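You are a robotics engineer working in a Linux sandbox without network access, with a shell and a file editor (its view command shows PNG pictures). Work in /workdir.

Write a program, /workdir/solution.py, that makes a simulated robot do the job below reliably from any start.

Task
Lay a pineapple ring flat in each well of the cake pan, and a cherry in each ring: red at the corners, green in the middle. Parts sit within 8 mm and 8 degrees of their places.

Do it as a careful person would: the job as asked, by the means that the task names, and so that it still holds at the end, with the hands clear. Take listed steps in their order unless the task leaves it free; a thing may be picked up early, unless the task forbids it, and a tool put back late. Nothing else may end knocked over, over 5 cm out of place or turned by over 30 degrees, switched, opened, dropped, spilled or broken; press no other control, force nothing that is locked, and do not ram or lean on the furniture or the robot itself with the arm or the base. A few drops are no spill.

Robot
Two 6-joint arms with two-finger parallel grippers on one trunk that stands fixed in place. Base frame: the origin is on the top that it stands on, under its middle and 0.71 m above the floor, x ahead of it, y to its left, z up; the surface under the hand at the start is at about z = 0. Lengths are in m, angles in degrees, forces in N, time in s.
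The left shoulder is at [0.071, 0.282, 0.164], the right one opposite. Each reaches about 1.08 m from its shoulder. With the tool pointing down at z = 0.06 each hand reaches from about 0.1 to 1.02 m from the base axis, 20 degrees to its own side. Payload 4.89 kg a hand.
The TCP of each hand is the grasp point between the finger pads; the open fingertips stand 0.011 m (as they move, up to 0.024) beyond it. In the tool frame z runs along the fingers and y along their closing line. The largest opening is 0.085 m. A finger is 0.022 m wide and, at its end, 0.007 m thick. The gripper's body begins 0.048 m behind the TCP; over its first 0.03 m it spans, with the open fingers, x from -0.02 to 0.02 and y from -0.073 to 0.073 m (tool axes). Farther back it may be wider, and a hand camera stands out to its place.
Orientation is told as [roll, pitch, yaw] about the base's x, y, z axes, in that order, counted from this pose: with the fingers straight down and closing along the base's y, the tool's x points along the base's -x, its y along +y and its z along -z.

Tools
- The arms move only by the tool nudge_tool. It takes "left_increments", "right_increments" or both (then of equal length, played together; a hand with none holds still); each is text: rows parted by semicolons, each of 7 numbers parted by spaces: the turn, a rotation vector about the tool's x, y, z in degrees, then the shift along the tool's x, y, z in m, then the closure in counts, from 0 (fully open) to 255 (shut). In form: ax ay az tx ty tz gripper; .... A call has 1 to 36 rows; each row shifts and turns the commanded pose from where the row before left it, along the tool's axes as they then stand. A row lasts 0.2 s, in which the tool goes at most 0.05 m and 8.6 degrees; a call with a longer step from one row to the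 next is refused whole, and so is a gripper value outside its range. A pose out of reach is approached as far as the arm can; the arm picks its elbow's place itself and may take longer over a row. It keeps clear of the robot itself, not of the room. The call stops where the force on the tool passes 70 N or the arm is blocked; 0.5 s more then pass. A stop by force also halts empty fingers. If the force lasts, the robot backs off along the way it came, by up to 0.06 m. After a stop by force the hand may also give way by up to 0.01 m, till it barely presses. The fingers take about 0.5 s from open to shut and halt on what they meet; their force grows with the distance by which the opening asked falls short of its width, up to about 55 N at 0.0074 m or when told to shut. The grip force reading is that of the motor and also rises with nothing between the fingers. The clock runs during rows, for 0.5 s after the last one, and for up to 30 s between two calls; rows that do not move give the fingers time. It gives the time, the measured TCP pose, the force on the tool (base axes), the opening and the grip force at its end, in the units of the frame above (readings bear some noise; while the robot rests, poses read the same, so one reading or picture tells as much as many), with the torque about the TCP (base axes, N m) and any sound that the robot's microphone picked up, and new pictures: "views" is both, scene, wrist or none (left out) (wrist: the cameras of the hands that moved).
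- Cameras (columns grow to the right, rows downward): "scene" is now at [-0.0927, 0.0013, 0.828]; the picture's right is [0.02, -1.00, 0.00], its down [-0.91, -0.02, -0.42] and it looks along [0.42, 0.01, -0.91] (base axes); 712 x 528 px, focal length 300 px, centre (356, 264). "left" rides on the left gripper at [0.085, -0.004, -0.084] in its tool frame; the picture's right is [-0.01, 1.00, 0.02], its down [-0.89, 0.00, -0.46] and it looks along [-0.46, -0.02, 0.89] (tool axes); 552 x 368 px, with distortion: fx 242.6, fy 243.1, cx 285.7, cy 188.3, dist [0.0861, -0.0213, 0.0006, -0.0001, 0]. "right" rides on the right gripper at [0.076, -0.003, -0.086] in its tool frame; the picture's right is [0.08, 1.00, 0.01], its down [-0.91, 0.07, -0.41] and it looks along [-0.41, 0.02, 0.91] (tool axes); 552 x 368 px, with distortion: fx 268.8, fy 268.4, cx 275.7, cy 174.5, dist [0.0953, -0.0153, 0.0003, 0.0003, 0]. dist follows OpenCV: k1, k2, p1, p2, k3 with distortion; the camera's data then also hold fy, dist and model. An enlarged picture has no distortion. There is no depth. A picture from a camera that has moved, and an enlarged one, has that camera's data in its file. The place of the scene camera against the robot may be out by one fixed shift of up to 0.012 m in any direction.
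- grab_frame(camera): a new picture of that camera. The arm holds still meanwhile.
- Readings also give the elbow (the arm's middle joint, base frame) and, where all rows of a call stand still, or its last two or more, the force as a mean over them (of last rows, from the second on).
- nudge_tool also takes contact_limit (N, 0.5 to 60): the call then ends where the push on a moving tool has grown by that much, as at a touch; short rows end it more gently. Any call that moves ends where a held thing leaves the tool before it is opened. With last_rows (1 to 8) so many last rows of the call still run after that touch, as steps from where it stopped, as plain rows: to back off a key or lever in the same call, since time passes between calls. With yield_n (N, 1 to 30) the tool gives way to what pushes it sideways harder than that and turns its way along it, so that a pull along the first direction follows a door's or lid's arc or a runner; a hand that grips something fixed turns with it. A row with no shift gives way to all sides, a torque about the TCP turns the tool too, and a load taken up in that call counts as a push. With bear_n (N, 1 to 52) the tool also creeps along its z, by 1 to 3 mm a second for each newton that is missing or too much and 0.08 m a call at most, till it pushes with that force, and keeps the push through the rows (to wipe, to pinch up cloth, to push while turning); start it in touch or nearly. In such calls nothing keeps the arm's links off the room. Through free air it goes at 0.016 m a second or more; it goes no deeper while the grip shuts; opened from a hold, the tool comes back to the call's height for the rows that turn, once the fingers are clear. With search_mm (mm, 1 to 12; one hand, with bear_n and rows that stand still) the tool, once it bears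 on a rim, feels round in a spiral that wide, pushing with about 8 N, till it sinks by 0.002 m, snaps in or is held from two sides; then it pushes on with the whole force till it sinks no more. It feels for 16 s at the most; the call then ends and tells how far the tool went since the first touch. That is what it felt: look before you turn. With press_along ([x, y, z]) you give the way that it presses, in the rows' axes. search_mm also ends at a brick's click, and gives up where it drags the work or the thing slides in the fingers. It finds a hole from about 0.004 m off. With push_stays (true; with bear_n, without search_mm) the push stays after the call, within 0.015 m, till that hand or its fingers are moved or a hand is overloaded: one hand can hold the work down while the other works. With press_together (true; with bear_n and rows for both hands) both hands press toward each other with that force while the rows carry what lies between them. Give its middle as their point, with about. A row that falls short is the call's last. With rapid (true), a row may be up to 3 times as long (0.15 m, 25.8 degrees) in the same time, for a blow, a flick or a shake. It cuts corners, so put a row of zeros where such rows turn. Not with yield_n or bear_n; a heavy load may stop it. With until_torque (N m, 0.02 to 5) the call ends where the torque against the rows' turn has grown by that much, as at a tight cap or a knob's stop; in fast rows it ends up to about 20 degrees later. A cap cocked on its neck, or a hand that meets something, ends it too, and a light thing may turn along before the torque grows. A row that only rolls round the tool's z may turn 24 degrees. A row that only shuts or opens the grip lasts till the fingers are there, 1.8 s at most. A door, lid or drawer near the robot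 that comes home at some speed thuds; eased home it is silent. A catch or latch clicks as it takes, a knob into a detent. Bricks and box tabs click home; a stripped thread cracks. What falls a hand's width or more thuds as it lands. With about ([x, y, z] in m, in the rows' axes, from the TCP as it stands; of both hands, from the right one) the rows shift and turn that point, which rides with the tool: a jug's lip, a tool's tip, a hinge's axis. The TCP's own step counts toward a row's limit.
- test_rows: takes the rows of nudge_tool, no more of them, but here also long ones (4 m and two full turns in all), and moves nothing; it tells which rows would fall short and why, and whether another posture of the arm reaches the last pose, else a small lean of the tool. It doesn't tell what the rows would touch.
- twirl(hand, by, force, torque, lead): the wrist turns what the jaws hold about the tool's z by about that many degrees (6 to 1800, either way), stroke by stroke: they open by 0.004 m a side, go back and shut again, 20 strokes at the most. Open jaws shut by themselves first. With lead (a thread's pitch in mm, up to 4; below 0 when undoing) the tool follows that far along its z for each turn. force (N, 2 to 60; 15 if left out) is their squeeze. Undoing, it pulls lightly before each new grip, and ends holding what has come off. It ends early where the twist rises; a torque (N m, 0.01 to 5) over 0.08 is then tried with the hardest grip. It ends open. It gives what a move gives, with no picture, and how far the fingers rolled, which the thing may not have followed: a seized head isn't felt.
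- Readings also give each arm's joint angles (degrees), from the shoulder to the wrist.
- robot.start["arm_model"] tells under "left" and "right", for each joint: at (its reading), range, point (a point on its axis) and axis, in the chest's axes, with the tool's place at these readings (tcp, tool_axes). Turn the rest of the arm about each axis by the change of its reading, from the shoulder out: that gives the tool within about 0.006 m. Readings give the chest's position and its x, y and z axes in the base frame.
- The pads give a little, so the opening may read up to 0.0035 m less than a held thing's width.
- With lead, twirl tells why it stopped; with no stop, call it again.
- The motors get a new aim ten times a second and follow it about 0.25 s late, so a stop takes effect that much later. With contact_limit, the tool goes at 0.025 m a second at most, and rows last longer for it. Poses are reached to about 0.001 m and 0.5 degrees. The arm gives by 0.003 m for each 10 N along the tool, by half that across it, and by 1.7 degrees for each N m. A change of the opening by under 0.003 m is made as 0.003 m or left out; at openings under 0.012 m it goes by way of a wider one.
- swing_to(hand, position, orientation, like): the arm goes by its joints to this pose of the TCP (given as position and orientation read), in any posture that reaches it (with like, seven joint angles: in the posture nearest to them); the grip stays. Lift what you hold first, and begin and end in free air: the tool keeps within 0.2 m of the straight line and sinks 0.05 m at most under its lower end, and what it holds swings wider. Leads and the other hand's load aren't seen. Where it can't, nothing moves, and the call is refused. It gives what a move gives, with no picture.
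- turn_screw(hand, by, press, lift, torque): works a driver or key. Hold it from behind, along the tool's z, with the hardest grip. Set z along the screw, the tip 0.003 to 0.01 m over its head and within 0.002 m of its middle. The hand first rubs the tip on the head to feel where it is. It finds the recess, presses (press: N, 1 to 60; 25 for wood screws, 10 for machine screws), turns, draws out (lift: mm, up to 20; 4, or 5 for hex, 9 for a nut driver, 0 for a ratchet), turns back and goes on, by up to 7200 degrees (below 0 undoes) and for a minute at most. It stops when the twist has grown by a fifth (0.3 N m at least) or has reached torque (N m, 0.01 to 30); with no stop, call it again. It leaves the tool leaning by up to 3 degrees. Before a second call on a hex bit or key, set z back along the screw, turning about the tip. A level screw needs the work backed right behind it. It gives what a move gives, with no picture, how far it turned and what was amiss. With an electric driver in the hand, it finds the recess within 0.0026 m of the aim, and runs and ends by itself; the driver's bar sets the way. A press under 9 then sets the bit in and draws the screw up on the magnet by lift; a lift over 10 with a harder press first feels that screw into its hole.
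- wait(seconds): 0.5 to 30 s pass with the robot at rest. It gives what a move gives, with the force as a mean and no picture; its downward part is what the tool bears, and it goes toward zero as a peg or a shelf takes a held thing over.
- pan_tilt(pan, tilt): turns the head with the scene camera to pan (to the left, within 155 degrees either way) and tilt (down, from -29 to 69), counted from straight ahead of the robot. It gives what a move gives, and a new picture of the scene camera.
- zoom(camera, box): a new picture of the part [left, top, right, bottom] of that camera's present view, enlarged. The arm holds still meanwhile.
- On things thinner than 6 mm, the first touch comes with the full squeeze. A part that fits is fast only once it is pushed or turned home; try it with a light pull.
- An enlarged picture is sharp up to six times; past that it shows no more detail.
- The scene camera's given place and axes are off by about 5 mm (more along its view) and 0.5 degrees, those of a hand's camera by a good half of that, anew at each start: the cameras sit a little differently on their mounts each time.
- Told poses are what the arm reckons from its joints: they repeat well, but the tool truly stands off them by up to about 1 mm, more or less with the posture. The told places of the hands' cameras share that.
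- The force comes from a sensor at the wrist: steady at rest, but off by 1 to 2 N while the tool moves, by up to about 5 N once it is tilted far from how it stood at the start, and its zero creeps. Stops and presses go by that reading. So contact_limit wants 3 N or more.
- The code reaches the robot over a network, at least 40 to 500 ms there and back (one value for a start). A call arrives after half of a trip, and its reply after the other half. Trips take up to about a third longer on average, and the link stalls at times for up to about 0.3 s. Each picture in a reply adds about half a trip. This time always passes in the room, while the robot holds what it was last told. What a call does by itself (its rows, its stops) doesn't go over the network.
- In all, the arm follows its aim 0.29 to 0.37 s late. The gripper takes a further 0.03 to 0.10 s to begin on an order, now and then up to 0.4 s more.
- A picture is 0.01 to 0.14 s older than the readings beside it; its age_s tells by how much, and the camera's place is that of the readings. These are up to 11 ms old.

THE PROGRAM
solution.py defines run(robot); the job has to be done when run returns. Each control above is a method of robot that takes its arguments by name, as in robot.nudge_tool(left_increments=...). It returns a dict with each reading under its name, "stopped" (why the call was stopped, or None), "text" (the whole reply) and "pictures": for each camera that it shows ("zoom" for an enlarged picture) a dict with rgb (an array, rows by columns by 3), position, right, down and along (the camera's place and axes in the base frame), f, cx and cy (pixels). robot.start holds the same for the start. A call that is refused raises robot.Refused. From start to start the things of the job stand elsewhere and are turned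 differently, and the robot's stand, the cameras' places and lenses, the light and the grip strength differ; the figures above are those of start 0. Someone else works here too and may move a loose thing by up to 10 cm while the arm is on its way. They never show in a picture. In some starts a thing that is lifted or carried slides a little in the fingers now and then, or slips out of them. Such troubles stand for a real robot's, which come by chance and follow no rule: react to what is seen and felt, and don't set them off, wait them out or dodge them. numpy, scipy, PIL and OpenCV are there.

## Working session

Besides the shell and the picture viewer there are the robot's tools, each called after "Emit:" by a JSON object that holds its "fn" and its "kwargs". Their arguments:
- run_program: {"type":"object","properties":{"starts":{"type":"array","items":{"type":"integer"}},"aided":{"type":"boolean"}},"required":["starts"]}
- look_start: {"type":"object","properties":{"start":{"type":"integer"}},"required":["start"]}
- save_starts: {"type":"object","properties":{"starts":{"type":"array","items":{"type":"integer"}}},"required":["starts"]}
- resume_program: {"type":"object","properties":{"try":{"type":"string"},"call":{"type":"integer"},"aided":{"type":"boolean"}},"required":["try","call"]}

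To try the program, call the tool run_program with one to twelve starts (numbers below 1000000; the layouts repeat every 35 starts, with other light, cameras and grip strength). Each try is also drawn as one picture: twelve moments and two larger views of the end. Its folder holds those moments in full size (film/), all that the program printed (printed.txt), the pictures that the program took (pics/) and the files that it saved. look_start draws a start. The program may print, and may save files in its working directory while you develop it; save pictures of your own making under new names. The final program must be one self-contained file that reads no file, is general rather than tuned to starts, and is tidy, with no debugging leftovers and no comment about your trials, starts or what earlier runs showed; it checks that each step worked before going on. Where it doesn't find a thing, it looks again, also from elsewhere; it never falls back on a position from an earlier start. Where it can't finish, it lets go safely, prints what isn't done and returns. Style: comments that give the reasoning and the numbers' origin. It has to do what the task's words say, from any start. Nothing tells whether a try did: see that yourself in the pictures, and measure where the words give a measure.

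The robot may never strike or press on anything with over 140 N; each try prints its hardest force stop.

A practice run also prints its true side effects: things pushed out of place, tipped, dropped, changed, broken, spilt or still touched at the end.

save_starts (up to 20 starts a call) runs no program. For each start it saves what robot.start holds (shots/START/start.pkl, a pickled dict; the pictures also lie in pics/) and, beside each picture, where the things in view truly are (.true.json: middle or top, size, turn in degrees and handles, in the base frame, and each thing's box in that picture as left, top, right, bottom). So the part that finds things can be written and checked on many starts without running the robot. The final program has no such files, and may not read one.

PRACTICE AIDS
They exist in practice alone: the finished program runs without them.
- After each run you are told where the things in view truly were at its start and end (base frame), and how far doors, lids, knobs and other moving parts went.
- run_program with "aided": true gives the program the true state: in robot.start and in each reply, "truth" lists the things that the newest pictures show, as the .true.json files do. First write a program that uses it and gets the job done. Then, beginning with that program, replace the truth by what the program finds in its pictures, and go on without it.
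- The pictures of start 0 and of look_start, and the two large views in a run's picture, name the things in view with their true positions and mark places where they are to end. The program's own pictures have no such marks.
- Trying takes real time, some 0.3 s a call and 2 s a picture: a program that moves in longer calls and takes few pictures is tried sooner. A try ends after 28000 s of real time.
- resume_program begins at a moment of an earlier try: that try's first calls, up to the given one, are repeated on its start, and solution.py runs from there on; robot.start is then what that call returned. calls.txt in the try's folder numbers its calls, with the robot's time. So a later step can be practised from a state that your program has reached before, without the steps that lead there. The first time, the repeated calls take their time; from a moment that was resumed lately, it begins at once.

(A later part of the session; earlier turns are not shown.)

View /workdir/my/ov0.png

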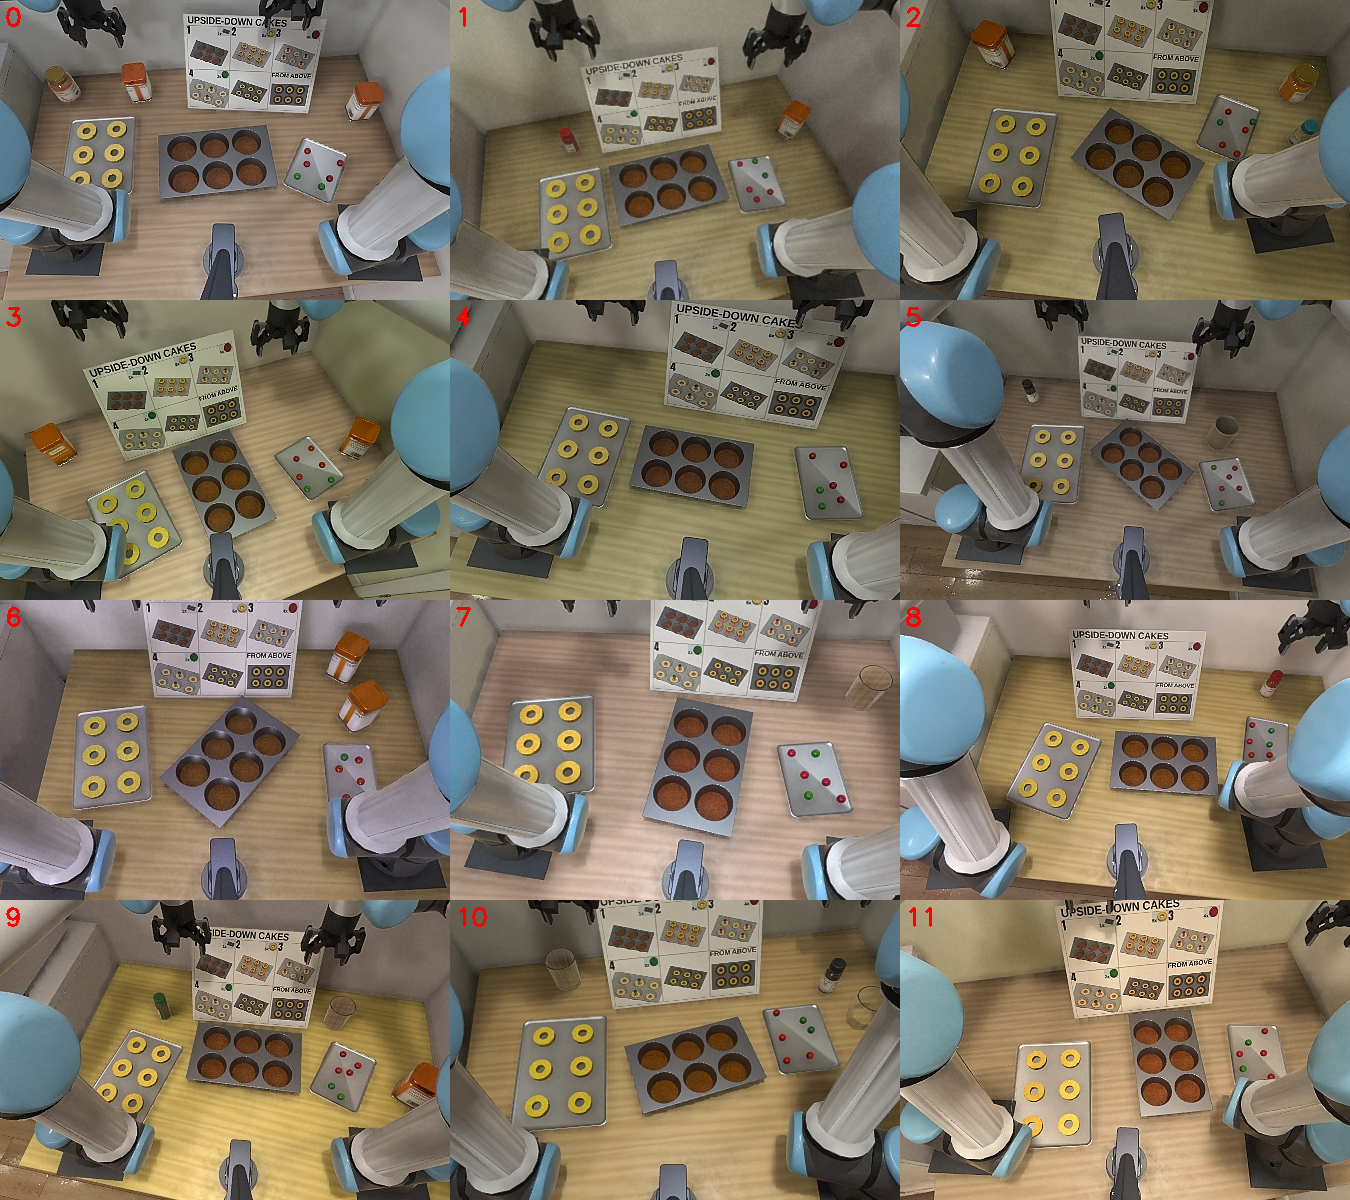

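View /workdir/my/ov1.png

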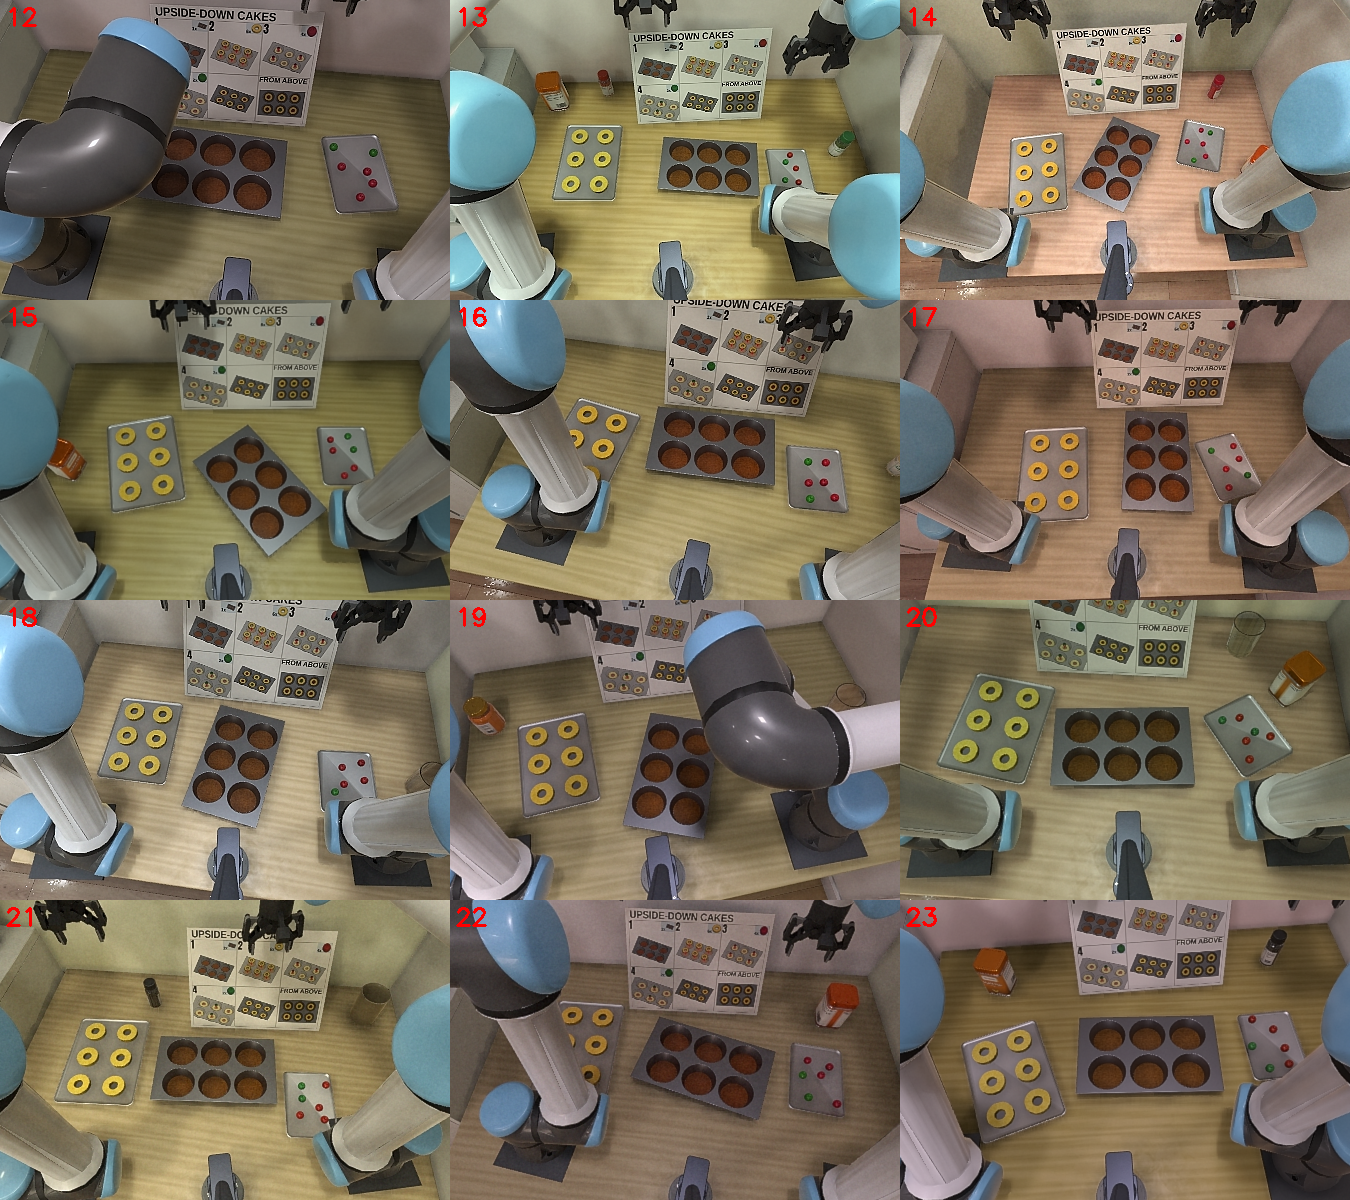

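View /workdir/my/ov2.png

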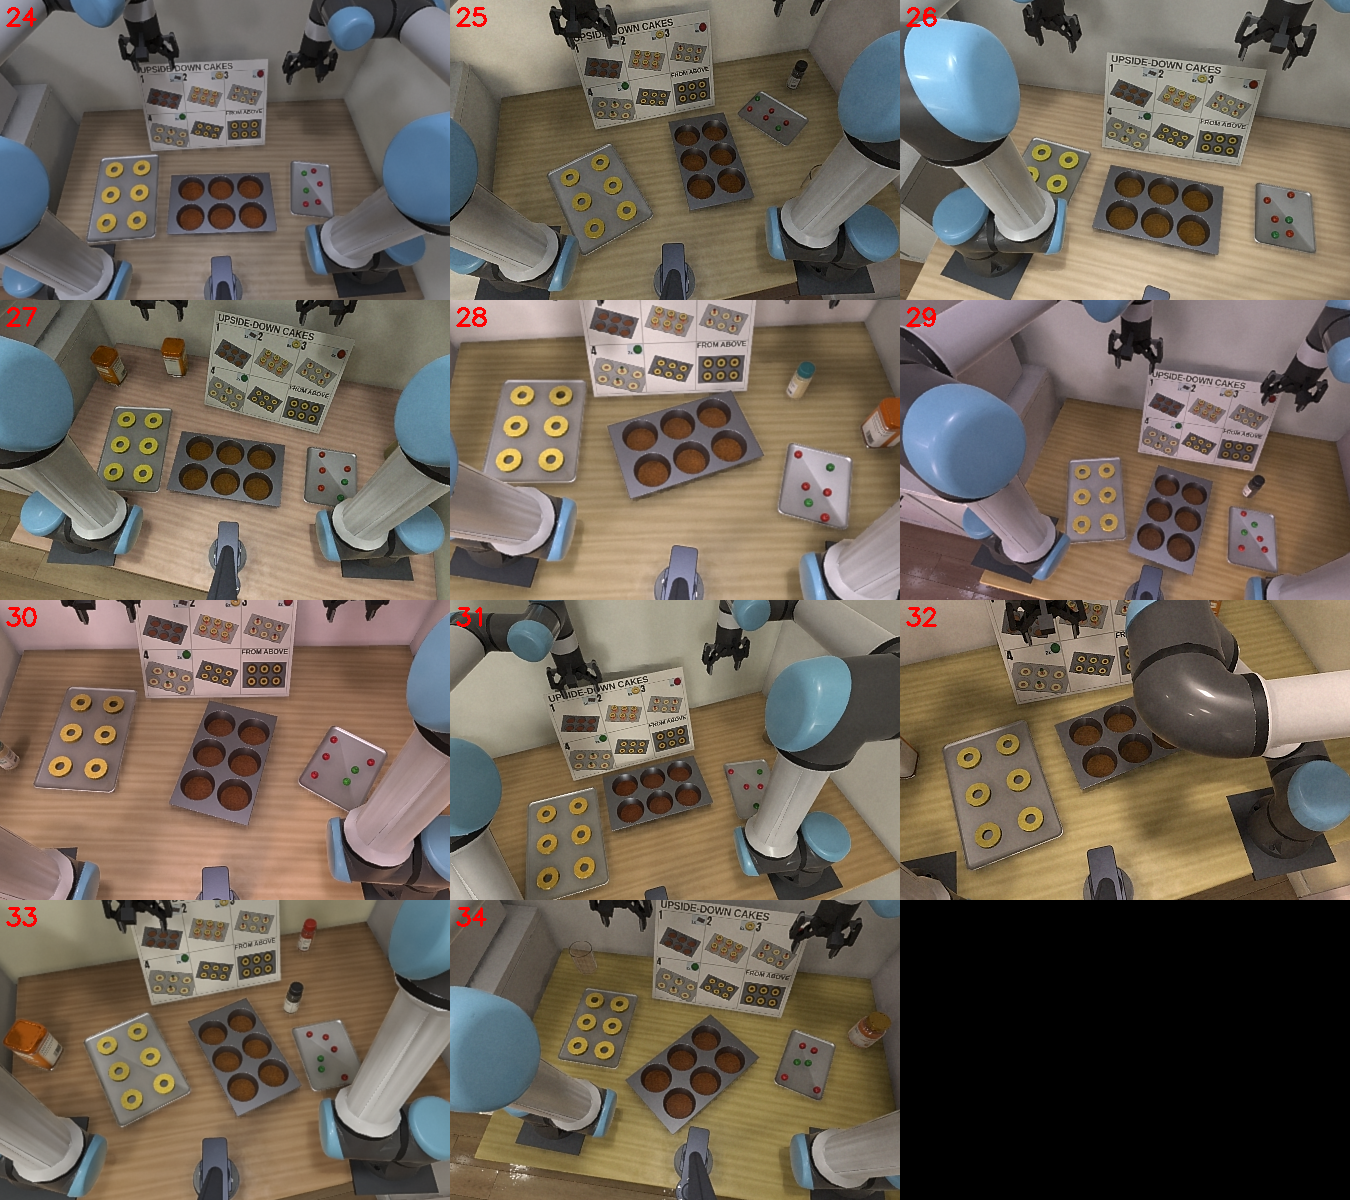

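```bash
cd /workdir; cat > my/ov2.py <<'E'
import pickle,json,numpy as np,cv2
for s in range(35):
    d=pickle.load(open(f'shots/{s}/start.pkl','rb'))
    T=[]
    for c in ('scene','left','right'):
        for t in json.load(open(f'shots/{s}/pics/000_{c}.true.json'))['things']:
            t.pop('box',None)
            if t not in T: T.append(t)
    R=np.array([t['centre'][:2] for t in T if 'ring' in t['name']])
    C=np.array([t['centre'][:2] for t in T if 'cherry' in t['name']])
    dr=np.linalg.norm(R-[.06,.42],axis=1); dc=np.linalg.norm(C-[.06,-.42],axis=1)
    D=np.linalg.norm(C[:,None]-C[None],axis=2)+np.eye(len(C))
    DR=np.linalg.norm(R[:,None]-R[None],axis=2)+np.eye(len(R))
    p=d['pictures']
    def mount(h):
        P=np.array(d[h+'_position']); c=p[h]
        return ((c['position']-P)*[-1,1,-1]).round(3), round(float(np.degrees(np.arcsin(c['along'][0])))), c['f']
    print(s,np.sort(dr)[:3].round(3),R[dr.argmin()],np.sort(dc)[:2].round(3),'gap',D.min().round(3),DR.min().round(3),p['scene']['f'],p['scene']['rgb'].shape[:2],*mount('left'),*mount('right'))
    if s in(12,19,32): print('    ',d['left_joint angles'],d['right_joint angles'],d['left_orientation'],d['right_orientation'])
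E
python3 my/ov2.py; python3 -c "
import cv2,numpy as np
a=[cv2.imread(f'shots/{s}/pics/000_scene.png') for s in (12,19,32,3)]
cv2.imwrite('my/a.png',np.vstack([np.hstack(a[:2]),np.hstack(a[2:])]))"
```

```text
0 [0.156 0.187 0.24 ] [0.216 0.424] [0.204 0.207] gap 0.037 0.083 300.3 (528, 712) [ 0.084 -0.004 -0.084] 27 242.6 [ 0.076 -0.002 -0.086] 24 268.8
1 [0.166 0.225 0.245] [0.172 0.297] [0.226 0.23 ] gap 0.037 0.085 293.3 (528, 712) [ 0.079 -0.005 -0.084] 25 264.8 [ 0.074  0.003 -0.081] 25 273.3
2 [0.206 0.253 0.284] [0.218 0.288] [0.166 0.207] gap 0.034 0.082 343.9 (528, 712) [ 0.083  0.001 -0.081] 23 274.7 [ 0.086  0.003 -0.086] 22 245.5
3 [0.156 0.168 0.184] [0.141 0.287] [0.181 0.208] gap 0.043 0.082 297.4 (528, 712) [ 0.077  0.006 -0.08 ] 21 244.5 [ 0.081  0.004 -0.08 ] 26 228.7
4 [0.147 0.189 0.23 ] [0.199 0.371] [0.199 0.201] gap 0.038 0.084 351.5 (528, 712) [ 0.08  -0.002 -0.081] 26 255.4 [ 0.076  0.001 -0.08 ] 27 244.9
5 [0.164 0.228 0.247] [0.202 0.338] [0.199] gap 1.0 0.091 269.8 (528, 712) [ 0.082 -0.001 -0.083] 30 229.7 [ 0.079 -0.001 -0.084] 29 244.5
6 [0.208 0.267 0.291] [0.246 0.328] [0.174 0.228] gap 0.04 0.091 341.4 (528, 712) [ 0.079 -0.003 -0.082] 27 228.1 [ 0.078 -0.001 -0.085] 29 275.2
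7 [0.138 0.182 0.233] [0.196 0.445] [0.207 0.241] gap 0.054 0.094 344.7 (528, 712) [ 0.082  0.006 -0.082] 27 265.9 [ 0.085 -0.003 -0.086] 29 265.9
8 [0.212 0.258 0.294] [0.216 0.276] [0.223 0.228] gap 0.037 0.085 300.0 (528, 712) [ 0.078  0.005 -0.081] 24 245.8 [ 0.082  0.002 -0.08 ] 20 268.6
9 [0.144 0.15  0.237] [0.181 0.342] [0.222 0.265] gap 0.036 0.095 277.9 (528, 712) [ 0.077 -0.003 -0.084] 24 226.1 [ 0.084  0.002 -0.085] 21 234.5
10 [0.194 0.264 0.286] [0.235 0.336] [0.322 0.326] gap 0.035 0.101 357.1 (528, 712) [ 0.077 -0.006 -0.079] 30 259.8 [ 0.082  0.005 -0.081] 24 256.8
11 [0.157 0.193 0.26 ] [0.087 0.265] [0.204 0.241] gap 0.05 0.1 300.8 (528, 712) [ 0.073 -0.003 -0.08 ] 26 253.8 [ 0.078  0.004 -0.086] 28 227.4
12 [0.186 0.191 0.285] [0.239 0.472] [0.258 0.281] gap 0.034 0.099 353.0 (528, 712) [ 0.078 -0.003 -0.082] 30 250.4 [ 0.081 -0.001 -0.08 ] 26 251.1
     [-85.1, -38.2, 0.0, 118.3, 80.0, 90.0, -85.1] [15.8, 12.0, 0.0, 82.5, 94.6, 90.0, 15.7] [0.0, 0.0, 0.0] [0.0, -0.1, 0.1]
13 [0.279 0.323 0.361] [0.303 0.282] [0.172 0.19 ] gap 0.033 0.086 293.0 (528, 712) [ 0.074  0.005 -0.082] 28 230.4 [ 0.085 -0.001 -0.085] 26 234.7
14 [0.179 0.246 0.251] [0.185 0.292] [0.332 0.336] gap 0.033 0.083 267.5 (528, 712) [ 0.08   0.004 -0.082] 23 229.6 [ 0.081  0.003 -0.08 ] 26 232.4
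15 [0.268 0.331 0.34 ] [0.257 0.238] [0.209 0.217] gap 0.035 0.085 336.8 (528, 712) [ 0.076 -0.005 -0.08 ] 30 273.5 [ 0.074  0.002 -0.083] 29 224.7
16 [0.161 0.25  0.255] [0.203 0.345] [0.254 0.264] gap 0.044 0.097 317.2 (528, 712) [ 0.077  0.005 -0.08 ] 28 268.8 [ 0.084  0.001 -0.085] 30 269.3
17 [0.163 0.231 0.254] [0.157 0.289] [0.217 0.235] gap 0.049 0.099 278.4 (528, 712) [ 0.075 -0.005 -0.082] 26 235.5 [ 0.077 -0.001 -0.084] 30 228.8
18 [0.245 0.283 0.333] [0.289 0.333] [0.183 0.187] gap 0.038 0.091 305.4 (528, 712) [ 0.082 -0.002 -0.08 ] 29 246.1 [ 0.078 -0.002 -0.083] 25 271.9
19 [0.241 0.307 0.319] [0.264 0.291] [0.146 0.157] gap 0.035 0.091 320.6 (528, 712) [ 0.079  0.005 -0.081] 21 253.0 [ 0.079  0.006 -0.085] 28 268.8
     [17.1, 14.7, 0.0, 87.1, 101.8, 90.0, 17.1] [-87.7, -39.9, 0.0, 130.0, 90.1, 90.0, -87.7] [0.0, 0.0, 0.0] [0.0, 0.0, 0.0]
20 [0.21  0.211 0.301] [0.27  0.419] [0.192 0.229] gap 0.037 0.093 340.1 (528, 712) [ 0.08  -0.002 -0.084] 27 278.8 [ 0.082 -0.005 -0.08 ] 30 267.1
21 [0.293 0.302 0.391] [0.352 0.401] [0.146 0.176] gap 0.037 0.098 299.7 (528, 712) [ 0.079 -0.004 -0.085] 23 243.5 [ 0.073 -0.003 -0.081] 21 245.4
22 [0.202 0.288 0.302] [0.253 0.359] [0.276 0.306] gap 0.042 0.101 309.3 (528, 712) [ 0.083  0.003 -0.081] 28 271.8 [ 0.081  0.005 -0.082] 25 226.7
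23 [0.199 0.251 0.284] [0.199 0.278] [0.223 0.231] gap 0.045 0.089 360.6 (528, 712) [ 0.079 -0.003 -0.079] 23 261.4 [ 0.08   0.006 -0.086] 25 253.1
24 [0.178 0.231 0.271] [0.226 0.356] [0.203 0.219] gap 0.042 0.096 268.1 (528, 712) [ 0.085 -0.001 -0.087] 27 277.6 [ 0.081 -0.002 -0.086] 25 246.1
25 [0.216 0.226 0.27 ] [0.146 0.222] [0.416 0.434] gap 0.037 0.093 294.0 (528, 712) [ 0.081  0.006 -0.085] 24 264.0 [ 0.081  0.006 -0.082] 22 250.7
26 [0.218 0.229 0.302] [0.277 0.438] [0.306 0.31 ] gap 0.037 0.084 328.8 (528, 712) [ 0.081 -0.004 -0.086] 29 226.8 [ 0.082  0.    -0.086] 30 256.8
27 [0.185 0.226 0.285] [0.241 0.381] [0.147 0.187] gap 0.048 0.096 274.9 (528, 712) [ 0.076  0.005 -0.081] 22 254.6 [ 0.076 -0.002 -0.087] 25 264.4
28 [0.19  0.208 0.287] [0.244 0.468] [0.182 0.231] gap 0.042 0.097 358.4 (528, 712) [ 0.076  0.002 -0.084] 25 276.8 [ 0.08   0.002 -0.081] 28 227.0
29 [0.203 0.239 0.288] [0.16  0.243] [0.204 0.236] gap 0.034 0.085 272.8 (528, 712) [ 0.077 -0.005 -0.084] 21 243.7 [ 0.077  0.003 -0.08 ] 30 250.0
30 [0.313 0.324 0.417] [0.372 0.393] [0.24  0.263] gap 0.042 0.095 356.6 (528, 712) [ 0.083  0.    -0.081] 21 268.0 [ 0.082 -0.002 -0.086] 26 263.6
31 [0.189 0.272 0.274] [0.199 0.292] [0.197 0.273] gap 0.077 0.103 272.7 (528, 712) [ 0.075  0.003 -0.083] 28 265.3 [ 0.074  0.006 -0.08 ] 26 244.2
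32 [0.209 0.27  0.304] [0.177 0.247] [0.266 0.279] gap 0.035 0.101 361.8 (528, 712) [ 0.075  0.003 -0.084] 26 277.1 [ 0.079 -0.006 -0.086] 21 231.2
     [31.0, 10.3, 0.0, 87.5, 97.8, 90.0, 31.0] [-97.1, -43.0, 0.0, 127.6, 84.7, 90.0, -97.1] [0.0, 0.0, 0.0] [-0.1, 0.1, 0.0]
33 [0.248 0.275 0.325] [0.201 0.216] [0.204 0.252] gap 0.032 0.09 331.6 (528, 712) [ 0.082  0.004 -0.081] 21 289.9 [ 0.08   0.004 -0.086] 27 256.3
34 [0.233 0.245 0.328] [0.292 0.437] [0.23  0.299] gap 0.035 0.092 280.4 (528, 712) [ 0.084 -0.003 -0.086] 21 252.4 [ 0.082 -0.004 -0.084] 26 282.3
```

View /workdir/my/a.png

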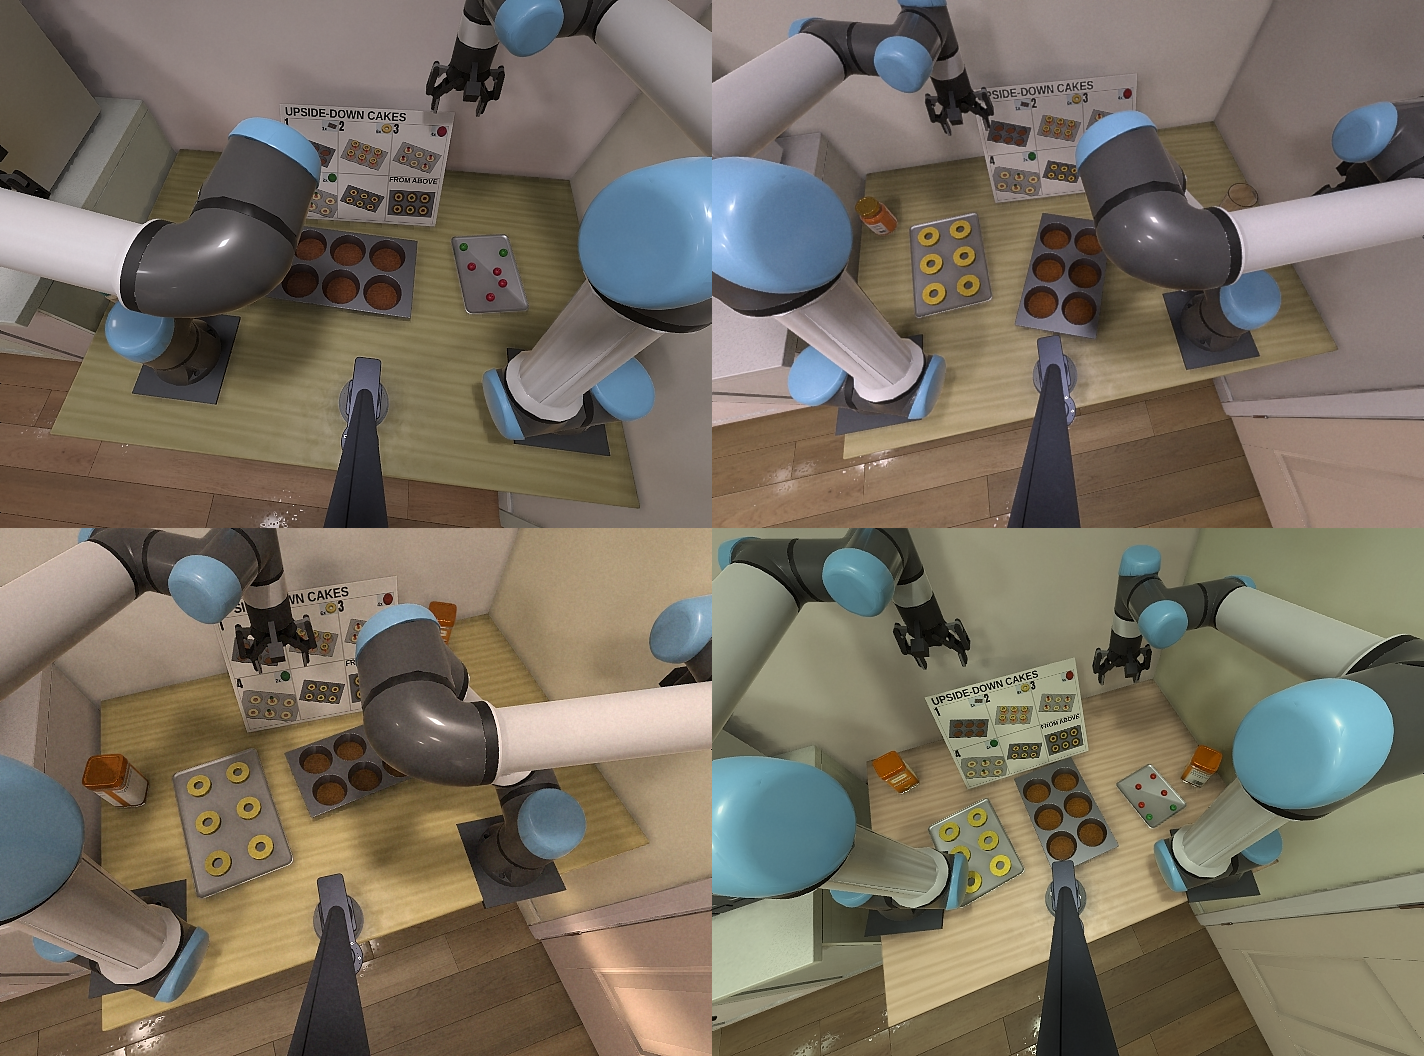

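```bash
cd /workdir; cat > my/base.py <<'E'
import numpy as np, cv2, pickle, json
from scipy.spatial.transform import Rotation as Rot
R0=np.diag([-1.,1,-1])
def ori(o): return Rot.from_euler('xyz',o,degrees=True).as_matrix()@R0
def down(yaw): return ori([0,0,yaw])
class B:
    def __init__(s,robot):
        s.r=robot; s.st=robot.start; s.g={'left':0,'right':0}; s.log=[]
    def pose(s,h): return np.array(s.st[h+'_position']),ori(s.st[h+'_orientation'])
    def rows(s,h,way,step=0.04,turn=8,g=None):
        p,R=s.pose(h); out=[]
        if g is not None: s.g[h]=g
        for q,Q in way:
            q=np.array(q,float)
            rv=Rot.from_matrix(R.T@Q).as_rotvec()
            n=max(1,int(np.ceil(max(np.linalg.norm(q-p)/step,np.degrees(np.linalg.norm(rv))/turn))))
            d=(q-p)/n
            for i in range(n):
                out.append([*np.degrees(rv/n),*(R.T@d),s.g[h]])
                R=R@Rot.from_rotvec(rv/n).as_matrix()
            p=q
        return out
    def txt(s,rows): return '; '.join(' '.join('%.5f'%v for v in r[:6])+' %d'%r[6] for r in rows)
    def go(s,h,way,step=0.04,turn=8,g=None,views='none',tag='',**k):
        rows=s.rows(h,way,step,turn,g)
        while rows:
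            a,rows=rows[:36],rows[36:]
            s.st=s.r.nudge_tool(**{h+'_increments':s.txt(a)},views=views if not rows else 'none',**k)
            if s.st['stopped']: break
        st=s.st
        print(tag,h,'to',np.round(way[-1][0],4),'at',st[h+'_position'],st[h+'_orientation'],'F',st[h+'_contact_force'],'w',st[h+'_width'],st[h+'_grasp_force'],'J',st[h+'_joint angles'],'t',st['clock'],st['stopped'])
        s.log.append((tag,dict(st)))
        return st
    def test(s,h,way):
        return s.r.test_rows(**{h+'_increments':s.txt(s.rows(h,way,10,170))})
    def save(s): pickle.dump(s.log,open('log.pkl','wb'))
E
cat my/base.py > solution.py; cat >> solution.py <<'E'
def run(robot):
    b=B(robot)
    print(robot.start.get('truth'))
    for box in ([305,105,465,225],[280,210,420,315],[410,235,490,305],[190,210,280,295]):
        z=robot.zoom(camera='scene',box=box); b.log.append(('zoom',dict(z)))
        print(z['text'],{k:(v if k!='rgb' else v.shape) for k,v in z['pictures']['zoom'].items()})
    b.go('left',[([0.33,0.36,0.22],down(0))],views='both')
    print(b.st['text'])
    for x in (0.30,0.26,0.24,0.22,0.20):
        for yaw in (0,90,-90,179):
            t=b.test('left',[([0.33,0.42,0.15],down(yaw)),([x,0.42,0.12],down(yaw)),([x,0.42,0.025],down(yaw))])
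            print(x,yaw,t if x==0.3 else t['text'])
    b.go('left',[([0.308,0.338,0.10],down(0))],views='wrist')
    z=robot.zoom(camera='left',box=[176,100,376,300]); b.log.append(('zoom',dict(z)))
    print(z['text'],{k:(v if k!='rgb' else v.shape) for k,v in z['pictures']['zoom'].items()})
    b.go('left',[([0.28,0.03,0.13],down(0))],views='both')
    for g in (40,60,80,100,150,180,200,255):
        p,R=b.pose('left')
        b.go('left',[(p,R)],g=g,views='wrist' if g in(80,200,255) else 'none')
    b.save()
E
```

```text
(no output)
```

Emit:
{"fn": "run_program", "kwargs": {"starts": [0], "aided": true}}

```text
start 0: the program ran to its end; ended at 19 s after 36 calls; force stops 0; side effects: none; picture: runs/004_start0/film.png
truly, at the start (base frame, m): grey cake pan middle [0.281, 0.027, 0.016], turned -83.0 degrees; pineapple ring middle [0.216, 0.424, 0.01], turned 95.0 degrees; pineapple ring middle [0.224, 0.33, 0.01], turned 142.0 degrees; pineapple ring middle [0.3, 0.431, 0.01], turned -171.0 degrees; pineapple ring middle [0.308, 0.338, 0.01], turned -124.0 degrees; pineapple ring middle [0.383, 0.439, 0.01], turned -77.0 degrees; pineapple ring middle [0.392, 0.345, 0.01], turned -30.0 degrees; red cherry middle [0.284, -0.345, 0.013], turned -78.0 degrees; green cherry middle [0.239, -0.212, 0.013], turned -114.0 degrees; red cherry middle [0.28, -0.245, 0.013], turned -29.0 degrees; red cherry middle [0.323, -0.251, 0.013], turned 83.0 degrees; green cherry middle [0.208, -0.28, 0.013], turned 21.0 degrees; red cherry middle [0.234, -0.307, 0.013], turned -95.0 degrees; lid middle [0.542, 0.289, 0.1], turned 101.0 degrees; tea tin middle [0.542, 0.289, 0.052], turned 101.0 degrees; cake leaflet middle [0.566, -0.074, 0.124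], turned -92.0 degrees
truly, at the end (base frame, m): grey cake pan middle [0.281, 0.027, 0.016], turned -83.0 degrees; pineapple ring middle [0.216, 0.424, 0.01], turned 95.0 degrees; pineapple ring middle [0.224, 0.33, 0.01], turned 142.0 degrees; pineapple ring middle [0.3, 0.431, 0.01], turned -171.0 degrees; pineapple ring middle [0.308, 0.338, 0.01], turned -124.0 degrees; pineapple ring middle [0.383, 0.439, 0.01], turned -77.0 degrees; pineapple ring middle [0.392, 0.345, 0.01], turned -30.0 degrees; red cherry middle [0.284, -0.345, 0.013], turned -78.0 degrees; green cherry middle [0.239, -0.212, 0.013], turned -114.0 degrees; red cherry middle [0.28, -0.245, 0.013], turned -29.0 degrees; red cherry middle [0.323, -0.251, 0.013], turned 83.0 degrees; green cherry middle [0.208, -0.28, 0.013], turned 21.0 degrees; red cherry middle [0.234, -0.307, 0.013], turned -95.0 degrees; cake leaflet middle [0.566, -0.074, 0.124], turned -92.0 degrees; small steel tray middle [0.266, -0.273, 0.003], turned -115.0 degrees; lid middle [0.477, -0.431, 0.1], turned 96.0 degrees
2, 3 (row 2: the arm would meet the robot's body; short by 0.065 m and 0.0 degrees; no clear posture reaches the last pose from here)
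0.2 -90 left hand would fall short: row 2, 3 (row 2: the arm would meet the robot's body; short by 0.065 m and 0.0 degrees; no clear posture reaches the last pose from here)
0.2 179 left hand would fall short: row 3, 4 (row 3: the arm would meet the robot's body; short by 0.065 m and 0.0 degrees; no clear posture reaches the last pose from here; it does with the tool turned by [11.0, 10.0, 0.0] degrees about the base axes)
 left to [0.308 0.338 0.1  ] at [0.3079, 0.339, 0.101] [0.0, 0.0, -0.1] F [0.1, -0.4, 0.4] w 0.0852 0.1 J [-12.8, -31.7, 0.0, 149.4, 117.8, 90.0, -12.9] t 6.4 None
1.89 times; it has an f, cx and cy of its own {'position': array([0.2234, 0.335 , 0.1845]), 'right': array([ 0.0156,  0.9998, -0.0148]), 'down': array([ 0.8889, -0.007 ,  0.4579]), 'along': array([ 0.4577, -0.0203, -0.8889]), 'f': 459.1, 'cx': 293.5, 'cy': 164.9, 'age_s': 0.038, 'rgb': (372, 552, 3)}
 left to [0.28 0.03 0.13] at [0.2813, 0.0294, 0.1284] [0.2, 0.0, -0.1] F [0.3, -0.5, 0.5] w 0.0852 0.0 J [43.2, 0.5, 0.0, 123.4, 123.7, 90.2, 43.1] t 9.0 None
 left to [0.2813 0.0294 0.1284] at [0.2814, 0.0295, 0.1291] [0.1, 0.0, 0.3] F [-0.1, 0.3, 0.2] w 0.0723 0.0 J [43.1, 0.4, 0.0, 123.4, 123.7, 90.1, 43.4] t 10.2 None
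 left to [0.2814 0.0295 0.1291] at [0.2814, 0.0295, 0.129] [0.1, 0.0, 0.3] F [0.1, 0.2, 0.2] w 0.0651 0.1 J [43.1, 0.4, 0.0, 123.4, 123.7, 90.1, 43.4] t 11.4 None
 left to [0.2814 0.0295 0.129 ] at [0.2814, 0.0295, 0.129] [0.1, 0.0, 0.3] F [-0.1, 0.1, 0.2] w 0.0585 0.0 J [43.1, 0.4, 0.0, 123.4, 123.7, 90.1, 43.4] t 12.6 None
 left to [0.2814 0.0295 0.129 ] at [0.2814, 0.0295, 0.1289] [0.1, 0.0, 0.3] F [-0.1, 0.0, 0.1] w 0.0525 0.1 J [43.1, 0.4, 0.0, 123.4, 123.7, 90.1, 43.4] t 13.8 None
 left to [0.2814 0.0295 0.1289] at [0.2814, 0.0295, 0.1289] [0.1, 0.0, 0.3] F [-0.2, 0.1, 0.4] w 0.0351 0.1 J [43.1, 0.4, 0.0, 123.4, 123.7, 90.1, 43.4] t 15.1 None
 left to [0.2814 0.0295 0.1289] at [0.2814, 0.0295, 0.1289] [0.1, 0.0, 0.3] F [0.0, -0.1, 0.1] w 0.0252 0.0 J [43.1, 0.4, 0.0, 123.4, 123.7, 90.1, 43.4] t 16.2 None
 left to [0.2814 0.0295 0.1289] at [0.2814, 0.0295, 0.1288] [0.1, 0.0, 0.3] F [0.0, 0.0, 0.2] w 0.0183 0.1 J [43.1, 0.4, 0.0, 123.4, 123.7, 90.1, 43.4] t 17.4 None
 left to [0.2814 0.0295 0.1288] at [0.2814, 0.0295, 0.1288] [0.1, 0.0, 0.3] F [0.1, -0.1, 0.3] w 0.0 40.2 J [43.1, 0.4, 0.0, 123.4, 123.7, 90.1, 43.4] t 18.6 None
```

```bash
cd /workdir/runs/004_start0; ls . pics; tail -n +2 printed.txt | cut -c1-330 | head -52
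```

```text
.:
calls.txt
film
film.png
log.pkl
pics
printed.txt
solution.py

pics:
000_left.json
000_left.png
000_right.json
000_right.png
000_scene.json
000_scene.png
001_zoom.json
001_zoom.png
002_zoom.json
002_zoom.png
003_zoom.json
003_zoom.png
004_zoom.json
004_zoom.png
005_left.json
005_left.png
005_scene.json
005_scene.png
026_left.json
026_left.png
027_zoom.json
027_zoom.png
028_left.json
028_left.png
028_scene.json
028_scene.png
031_left.json
031_left.png
036_left.json
036_left.png
037_left.json
037_left.png
4.40 times; it has an f, cx and cy of its own {'position': array([-0.0927,  0.0013,  0.828 ]), 'right': array([ 0.0187, -0.9998,  0.    ]), 'down': array([-0.9059, -0.0169, -0.4233]), 'along': array([ 0.4232,  0.0079, -0.906 ]), 'f': 1321.5, 'cx': 228.4, 'cy': 699.6, 'age_s': 0.037, 'rgb': (528, 712, 3)}
5.03 times; it has an f, cx and cy of its own {'position': array([-0.0927,  0.0013,  0.828 ]), 'right': array([ 0.0187, -0.9998,  0.    ]), 'down': array([-0.9059, -0.0169, -0.4233]), 'along': array([ 0.4232,  0.0079, -0.906 ]), 'f': 1510.2, 'cx': 386.2, 'cy': 271.5, 'age_s': 0.04, 'rgb': (528, 712, 3)}
7.54 times; it has an f, cx and cy of its own {'position': array([-0.0927,  0.0013,  0.828 ]), 'right': array([ 0.0186, -0.9998,  0.    ]), 'down': array([-0.9059, -0.0169, -0.4233]), 'along': array([ 0.4232,  0.0079, -0.906 ]), 'f': 2265.4, 'cx': -353.0, 'cy': 218.7, 'age_s': 0.023, 'rgb': (528, 712, 3)}
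6.21 times; it has an f, cx and cy of its own {'position': array([-0.0927,  0.0013,  0.828 ]), 'right': array([ 0.0186, -0.9998,  0.    ]), 'down': array([-0.9059, -0.0169, -0.4233]), 'along': array([ 0.4232,  0.0079, -0.906 ]), 'f': 1865.6, 'cx': 1107.6, 'cy': 335.4, 'age_s': 0.016, 'rgb': (528, 712, 3)}
 left to [0.33 0.36 0.22] at [0.3297, 0.3593, 0.2196] [-0.1, -0.1, -0.1] F [-0.1, -0.3, 0.8] w 0.0852 0.2 J [-16.4, -35.7, 0.0, 132.7, 97.1, 89.9, -16.5] t 2.6 None
clock: 2.6
left_position: [0.3297, 0.3593, 0.2196]
left_orientation: [-0.1, -0.1, -0.1]
left_contact_force: [-0.1, -0.3, 0.8]
left_ft_torque: [0.05, -0.01, -0.01]
left_width: 0.0852
left_grasp_force: 0.2
left_joint angles: [-16.4, -35.7, 0.0, 132.7, 97.1, 89.9, -16.5]
left_elbow: [-0.1761, 0.3431, 0.509]
right_position: [0.5401, -0.1523, 0.2872]
right_orientation: [0.1, 0.0, -0.1]
right_contact_force: [0.0, 0.2, -0.1]
right_ft_torque: [-0.03, 0.0, 0.0]
right_width: 0.0852
right_grasp_force: 0.1
right_joint angles: [15.0, 6.1, 0.0, 92.3, 98.4, 89.9, 15.1]
right_elbow: [0.102, -0.4009, 0.5871]
left joints allow a turn about the tool's z of: [150.0, -190.0]
chest position: [0.0001, 0.0002, 0.1641]
chest axes: [[1.0, 0.0001, 0.0], [-0.0001, 1.0, 0.0], [0.0, 0.0, 1.0]]
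head pan, tilt: [1.1, 65.0]
0.3 0 {'stopped': None, 'text': "left hand would fall short: row 3 (row 3: the arm would meet the robot's body; short by 0.014 m and 0.0 degrees; no clear posture reaches the last pose from here; it does with the tool turned by [-15.0, 0.0, 0.0] degrees about the base axes)", 'left hand would fall short': "row 3 (row 3: the arm 
0.3 90 {'stopped': None, 'text': "left hand would fall short: row 3 (row 3: the arm would meet the robot's body; short by 0.014 m and 0.0 degrees; no clear posture reaches the last pose from here; it does with the tool turned by [0.0, -15.0, 0.0] degrees about the base axes)", 'left hand would fall short': "row 3 (row 3: the arm
0.3 -90 {'stopped': None, 'text': "left hand would fall short: row 3 (row 3: the arm would meet the robot's body; short by 0.014 m and 0.0 degrees; no clear posture reaches the last pose from here; it does with the tool turned by [0.0, 15.0, 0.0] degrees about the base axes)", 'left hand would fall short': "row 3 (row 3: the arm
0.3 179 {'stopped': None, 'text': "left hand would fall short: row 4 (row 4: the arm would meet the robot's body; short by 0.014 m and 0.0 degrees; no clear posture reaches the last pose from here; it does with the tool turned by [10.0, -11.0, 0.0] degrees about the base axes)", 'left hand would fall short': "row 4 (row 4: the a
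0.26 0 left hand would fall short: row 3 (row 3: the arm would meet the robot's body; short by 0.045 m and 0.0 degrees; another posture of the arm reaches the last pose)
0.26 90 left hand would fall short: row 3 (row 3: the arm would meet the robot's body; short by 0.045 m and 0.0 degrees; another posture of the arm reaches the last pose)
0.26 -90 left hand would fall short: row 3 (row 3: the arm would meet the robot's body; short by 0.045 m and 0.0 degrees; another posture of the arm reaches the last pose)
0.26 179 left hand would fall short: row 4 (row 4: the arm would meet the robot's body; short by 0.045 m and 0.0 degrees; another posture of the arm reaches the last pose)
0.24 0 left hand would fall short: row 2, 3 (row 2: the arm would meet the robot's body; short by 0.024 m and 0.0 degrees; no clear posture reaches the last pose from here; it does with the tool turned by [0.0, 15.0, 0.0] degrees about the base axes)
0.24 90 left hand would fall short: row 2, 3 (row 2: the arm would meet the robot's body; short by 0.024 m and 0.0 degrees; no clear posture reaches the last pose from here; it does with the tool turned by [0.0, 15.0, 0.0] degrees about the base axes)
0.24 -90 left hand would fall short: row 2, 3 (row 2: the arm would meet the robot's body; short by 0.024 m and 0.0 degrees; no clear posture reaches the last pose from here; it does with the tool turned by [0.0, 15.0, 0.0] degrees about the base axes)
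0.24 179 left hand would fall short: row 3, 4 (row 3: the arm would meet the robot's body; short by 0.024 m and 0.0 degrees; no clear posture reaches the last pose from here; it does with the tool turned by [15.0, 0.0, 0.0] degrees about the base axes)
0.22 0 left hand would fall short: row 2, 3 (row 2: the arm would meet the robot's body; short by 0.044 m and 0.0 degrees; no clear posture reaches the last pose from here; it does with the tool turned by [-21.0, 21.0, 0.0] degrees about the base axes)
0.22 90 left hand would fall short: row 2, 3 (row 2: the arm would meet the robot's body; short by 0.044 m and 0.0 degrees; no clear posture reaches the last pose from here; it does with the tool turned by [-21.0, 21.0, 0.0] degrees about the base axes)
0.22 -90 left hand would fall short: row 2, 3 (row 2: the arm would meet the robot's body; short by 0.044 m and 0.0 degrees; no clear posture reaches the last pose from here; it does with the tool turned by [0.0, 30.0, 0.0] degrees about the base axes)
0.22 179 left hand would fall short: row 3, 4 (row 3: the arm would meet the robot's body; short by 0.044 m and 0.0 degrees; no clear posture reaches the last pose from here; it does with the tool turned by [30.0, 0.0, 0.0] degrees about the base axes)
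0.2 0 left hand would fall short: row 2, 3 (row 2: the arm would meet the robot's body; short by 0.065 m and 0.0 degrees; no clear posture reaches the last pose from here; it does with the tool turned by [0.0, 30.0, 0.0] degrees about the base axes)
0.2 90 left hand would fall short: row 2, 3 (row 2: the arm would meet the robot's body; short by 0.065 m and 0.0 degrees; no clear posture reaches the last pose from here)
0.2 -90 left hand would fall short: row 2, 3 (row 2: the arm would meet the robot's body; short by 0.065 m and 0.0 degrees; no clear posture reaches the last pose from here)
0.2 179 left hand would fall short: row 3, 4 (row 3: the arm would meet the robot's body; short by 0.065 m and 0.0 degrees; no clear posture reaches the last pose from here; it does with the tool turned by [11.0, 10.0, 0.0] degrees about the base axes)
 left to [0.308 0.338 0.1  ] at [0.3079, 0.339, 0.101] [0.0, 0.0, -0.1] F [0.1, -0.4, 0.4] w 0.0852 0.1 J [-12.8, -31.7, 0.0, 149.4, 117.8, 90.0, -12.9] t 6.4 None
1.89 times; it has an f, cx and cy of its own {'position': array([0.2234, 0.335 , 0.1845]), 'right': array([ 0.0156,  0.9998, -0.0148]), 'down': array([ 0.8889, -0.007 ,  0.4579]), 'along': array([ 0.4577, -0.0203, -0.8889]), 'f': 459.1, 'cx': 293.5, 'cy': 164.9, 'age_s': 0.038, 'rgb': (372, 552, 3)}
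 left to [0.28 0.03 0.13] at [0.2813, 0.0294, 0.1284] [0.2, 0.0, -0.1] F [0.3, -0.5, 0.5] w 0.0852 0.0 J [43.2, 0.5, 0.0, 123.4, 123.7, 90.2, 43.1] t 9.0 None
 left to [0.2813 0.0294 0.1284] at [0.2814, 0.0295, 0.1291] [0.1, 0.0, 0.3] F [-0.1, 0.3, 0.2] w 0.0723 0.0 J [43.1, 0.4, 0.0, 123.4, 123.7, 90.1, 43.4] t 10.2 None
 left to [0.2814 0.0295 0.1291] at [0.2814, 0.0295, 0.129] [0.1, 0.0, 0.3] F [0.1, 0.2, 0.2] w 0.0651 0.1 J [43.1, 0.4, 0.0, 123.4, 123.7, 90.1, 43.4] t 11.4 None
 left to [0.2814 0.0295 0.129 ] at [0.2814, 0.0295, 0.129] [0.1, 0.0, 0.3] F [-0.1, 0.1, 0.2] w 0.0585 0.0 J [43.1, 0.4, 0.0, 123.4, 123.7, 90.1, 43.4] t 12.6 None
```

View /workdir/runs/004_start0/film.png

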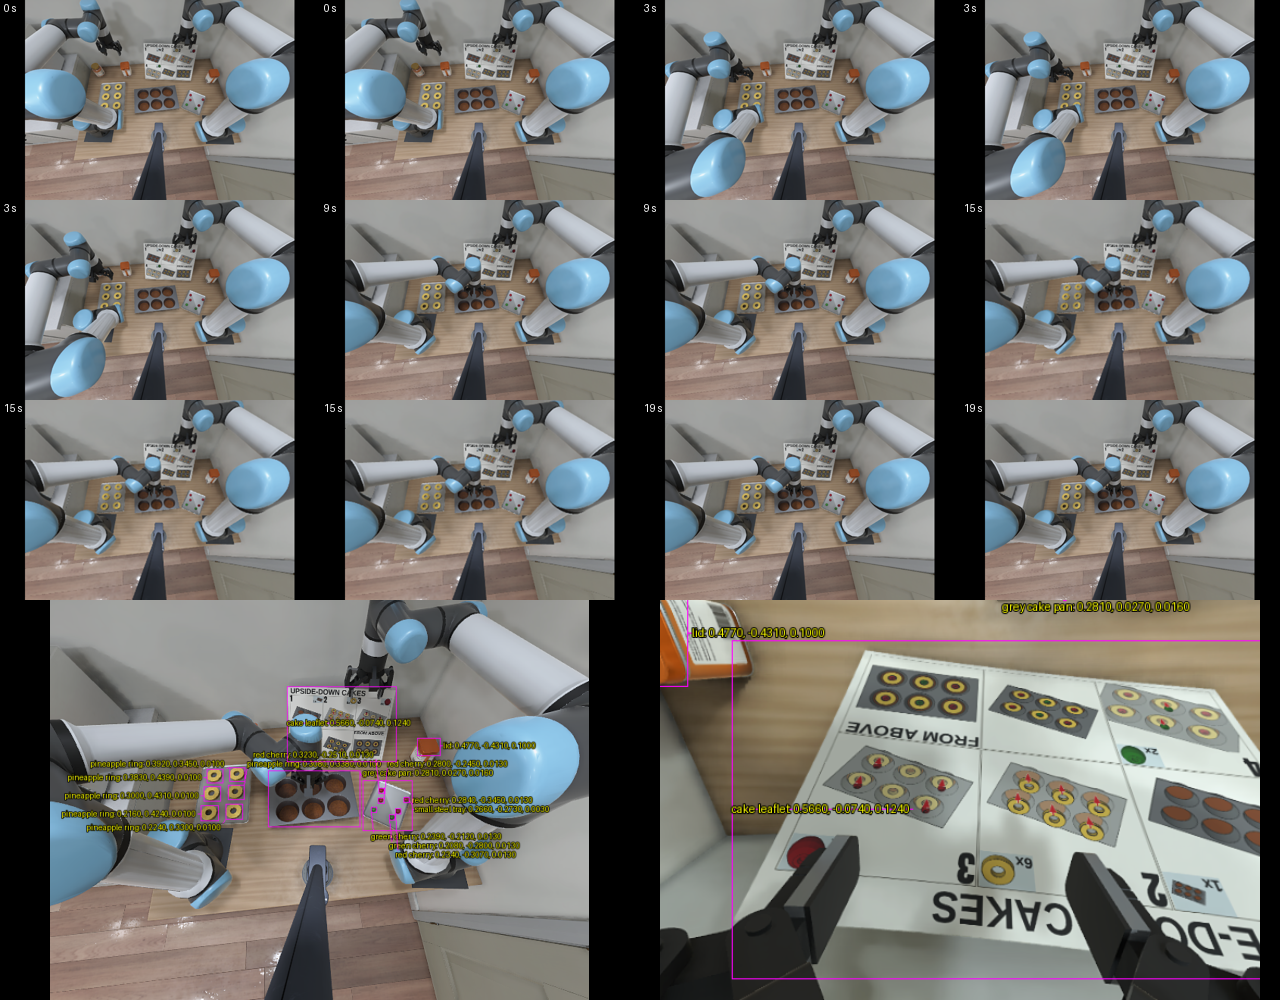

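```bash
cd /workdir; cat > my/grid.py <<'E'
import sys,cv2,numpy as np,os
out,cols,scale=sys.argv[1],int(sys.argv[2]),float(sys.argv[3])
a=[]
for f in sys.argv[4:]:
    im=cv2.imread(f); im=cv2.resize(im,None,fx=scale,fy=scale,interpolation=cv2.INTER_AREA if scale<1 else cv2.INTER_CUBIC)
    cv2.putText(im,os.path.basename(f)[:-4],(3,14),0,0.45,(0,0,255),1); a.append(im)
H=max(i.shape[0] for i in a);W=max(i.shape[1] for i in a)
a=[np.pad(i,((0,H-i.shape[0]),(0,W-i.shape[1]),(0,0))) for i in a]
while len(a)%cols: a.append(a[0]*0)
cv2.imwrite(out,np.vstack([np.hstack(a[i:i+cols]) for i in range(0,len(a),cols)]))
E
P=runs/004_start0/pics; python3 my/grid.py my/a.png 2 1 $P/00[1-4]_zoom.png; python3 my/grid.py my/b.png 3 1 $P/{005_left,026_left,027_zoom,028_left,031_left,036_left}.png
```

```text
(no output)
```

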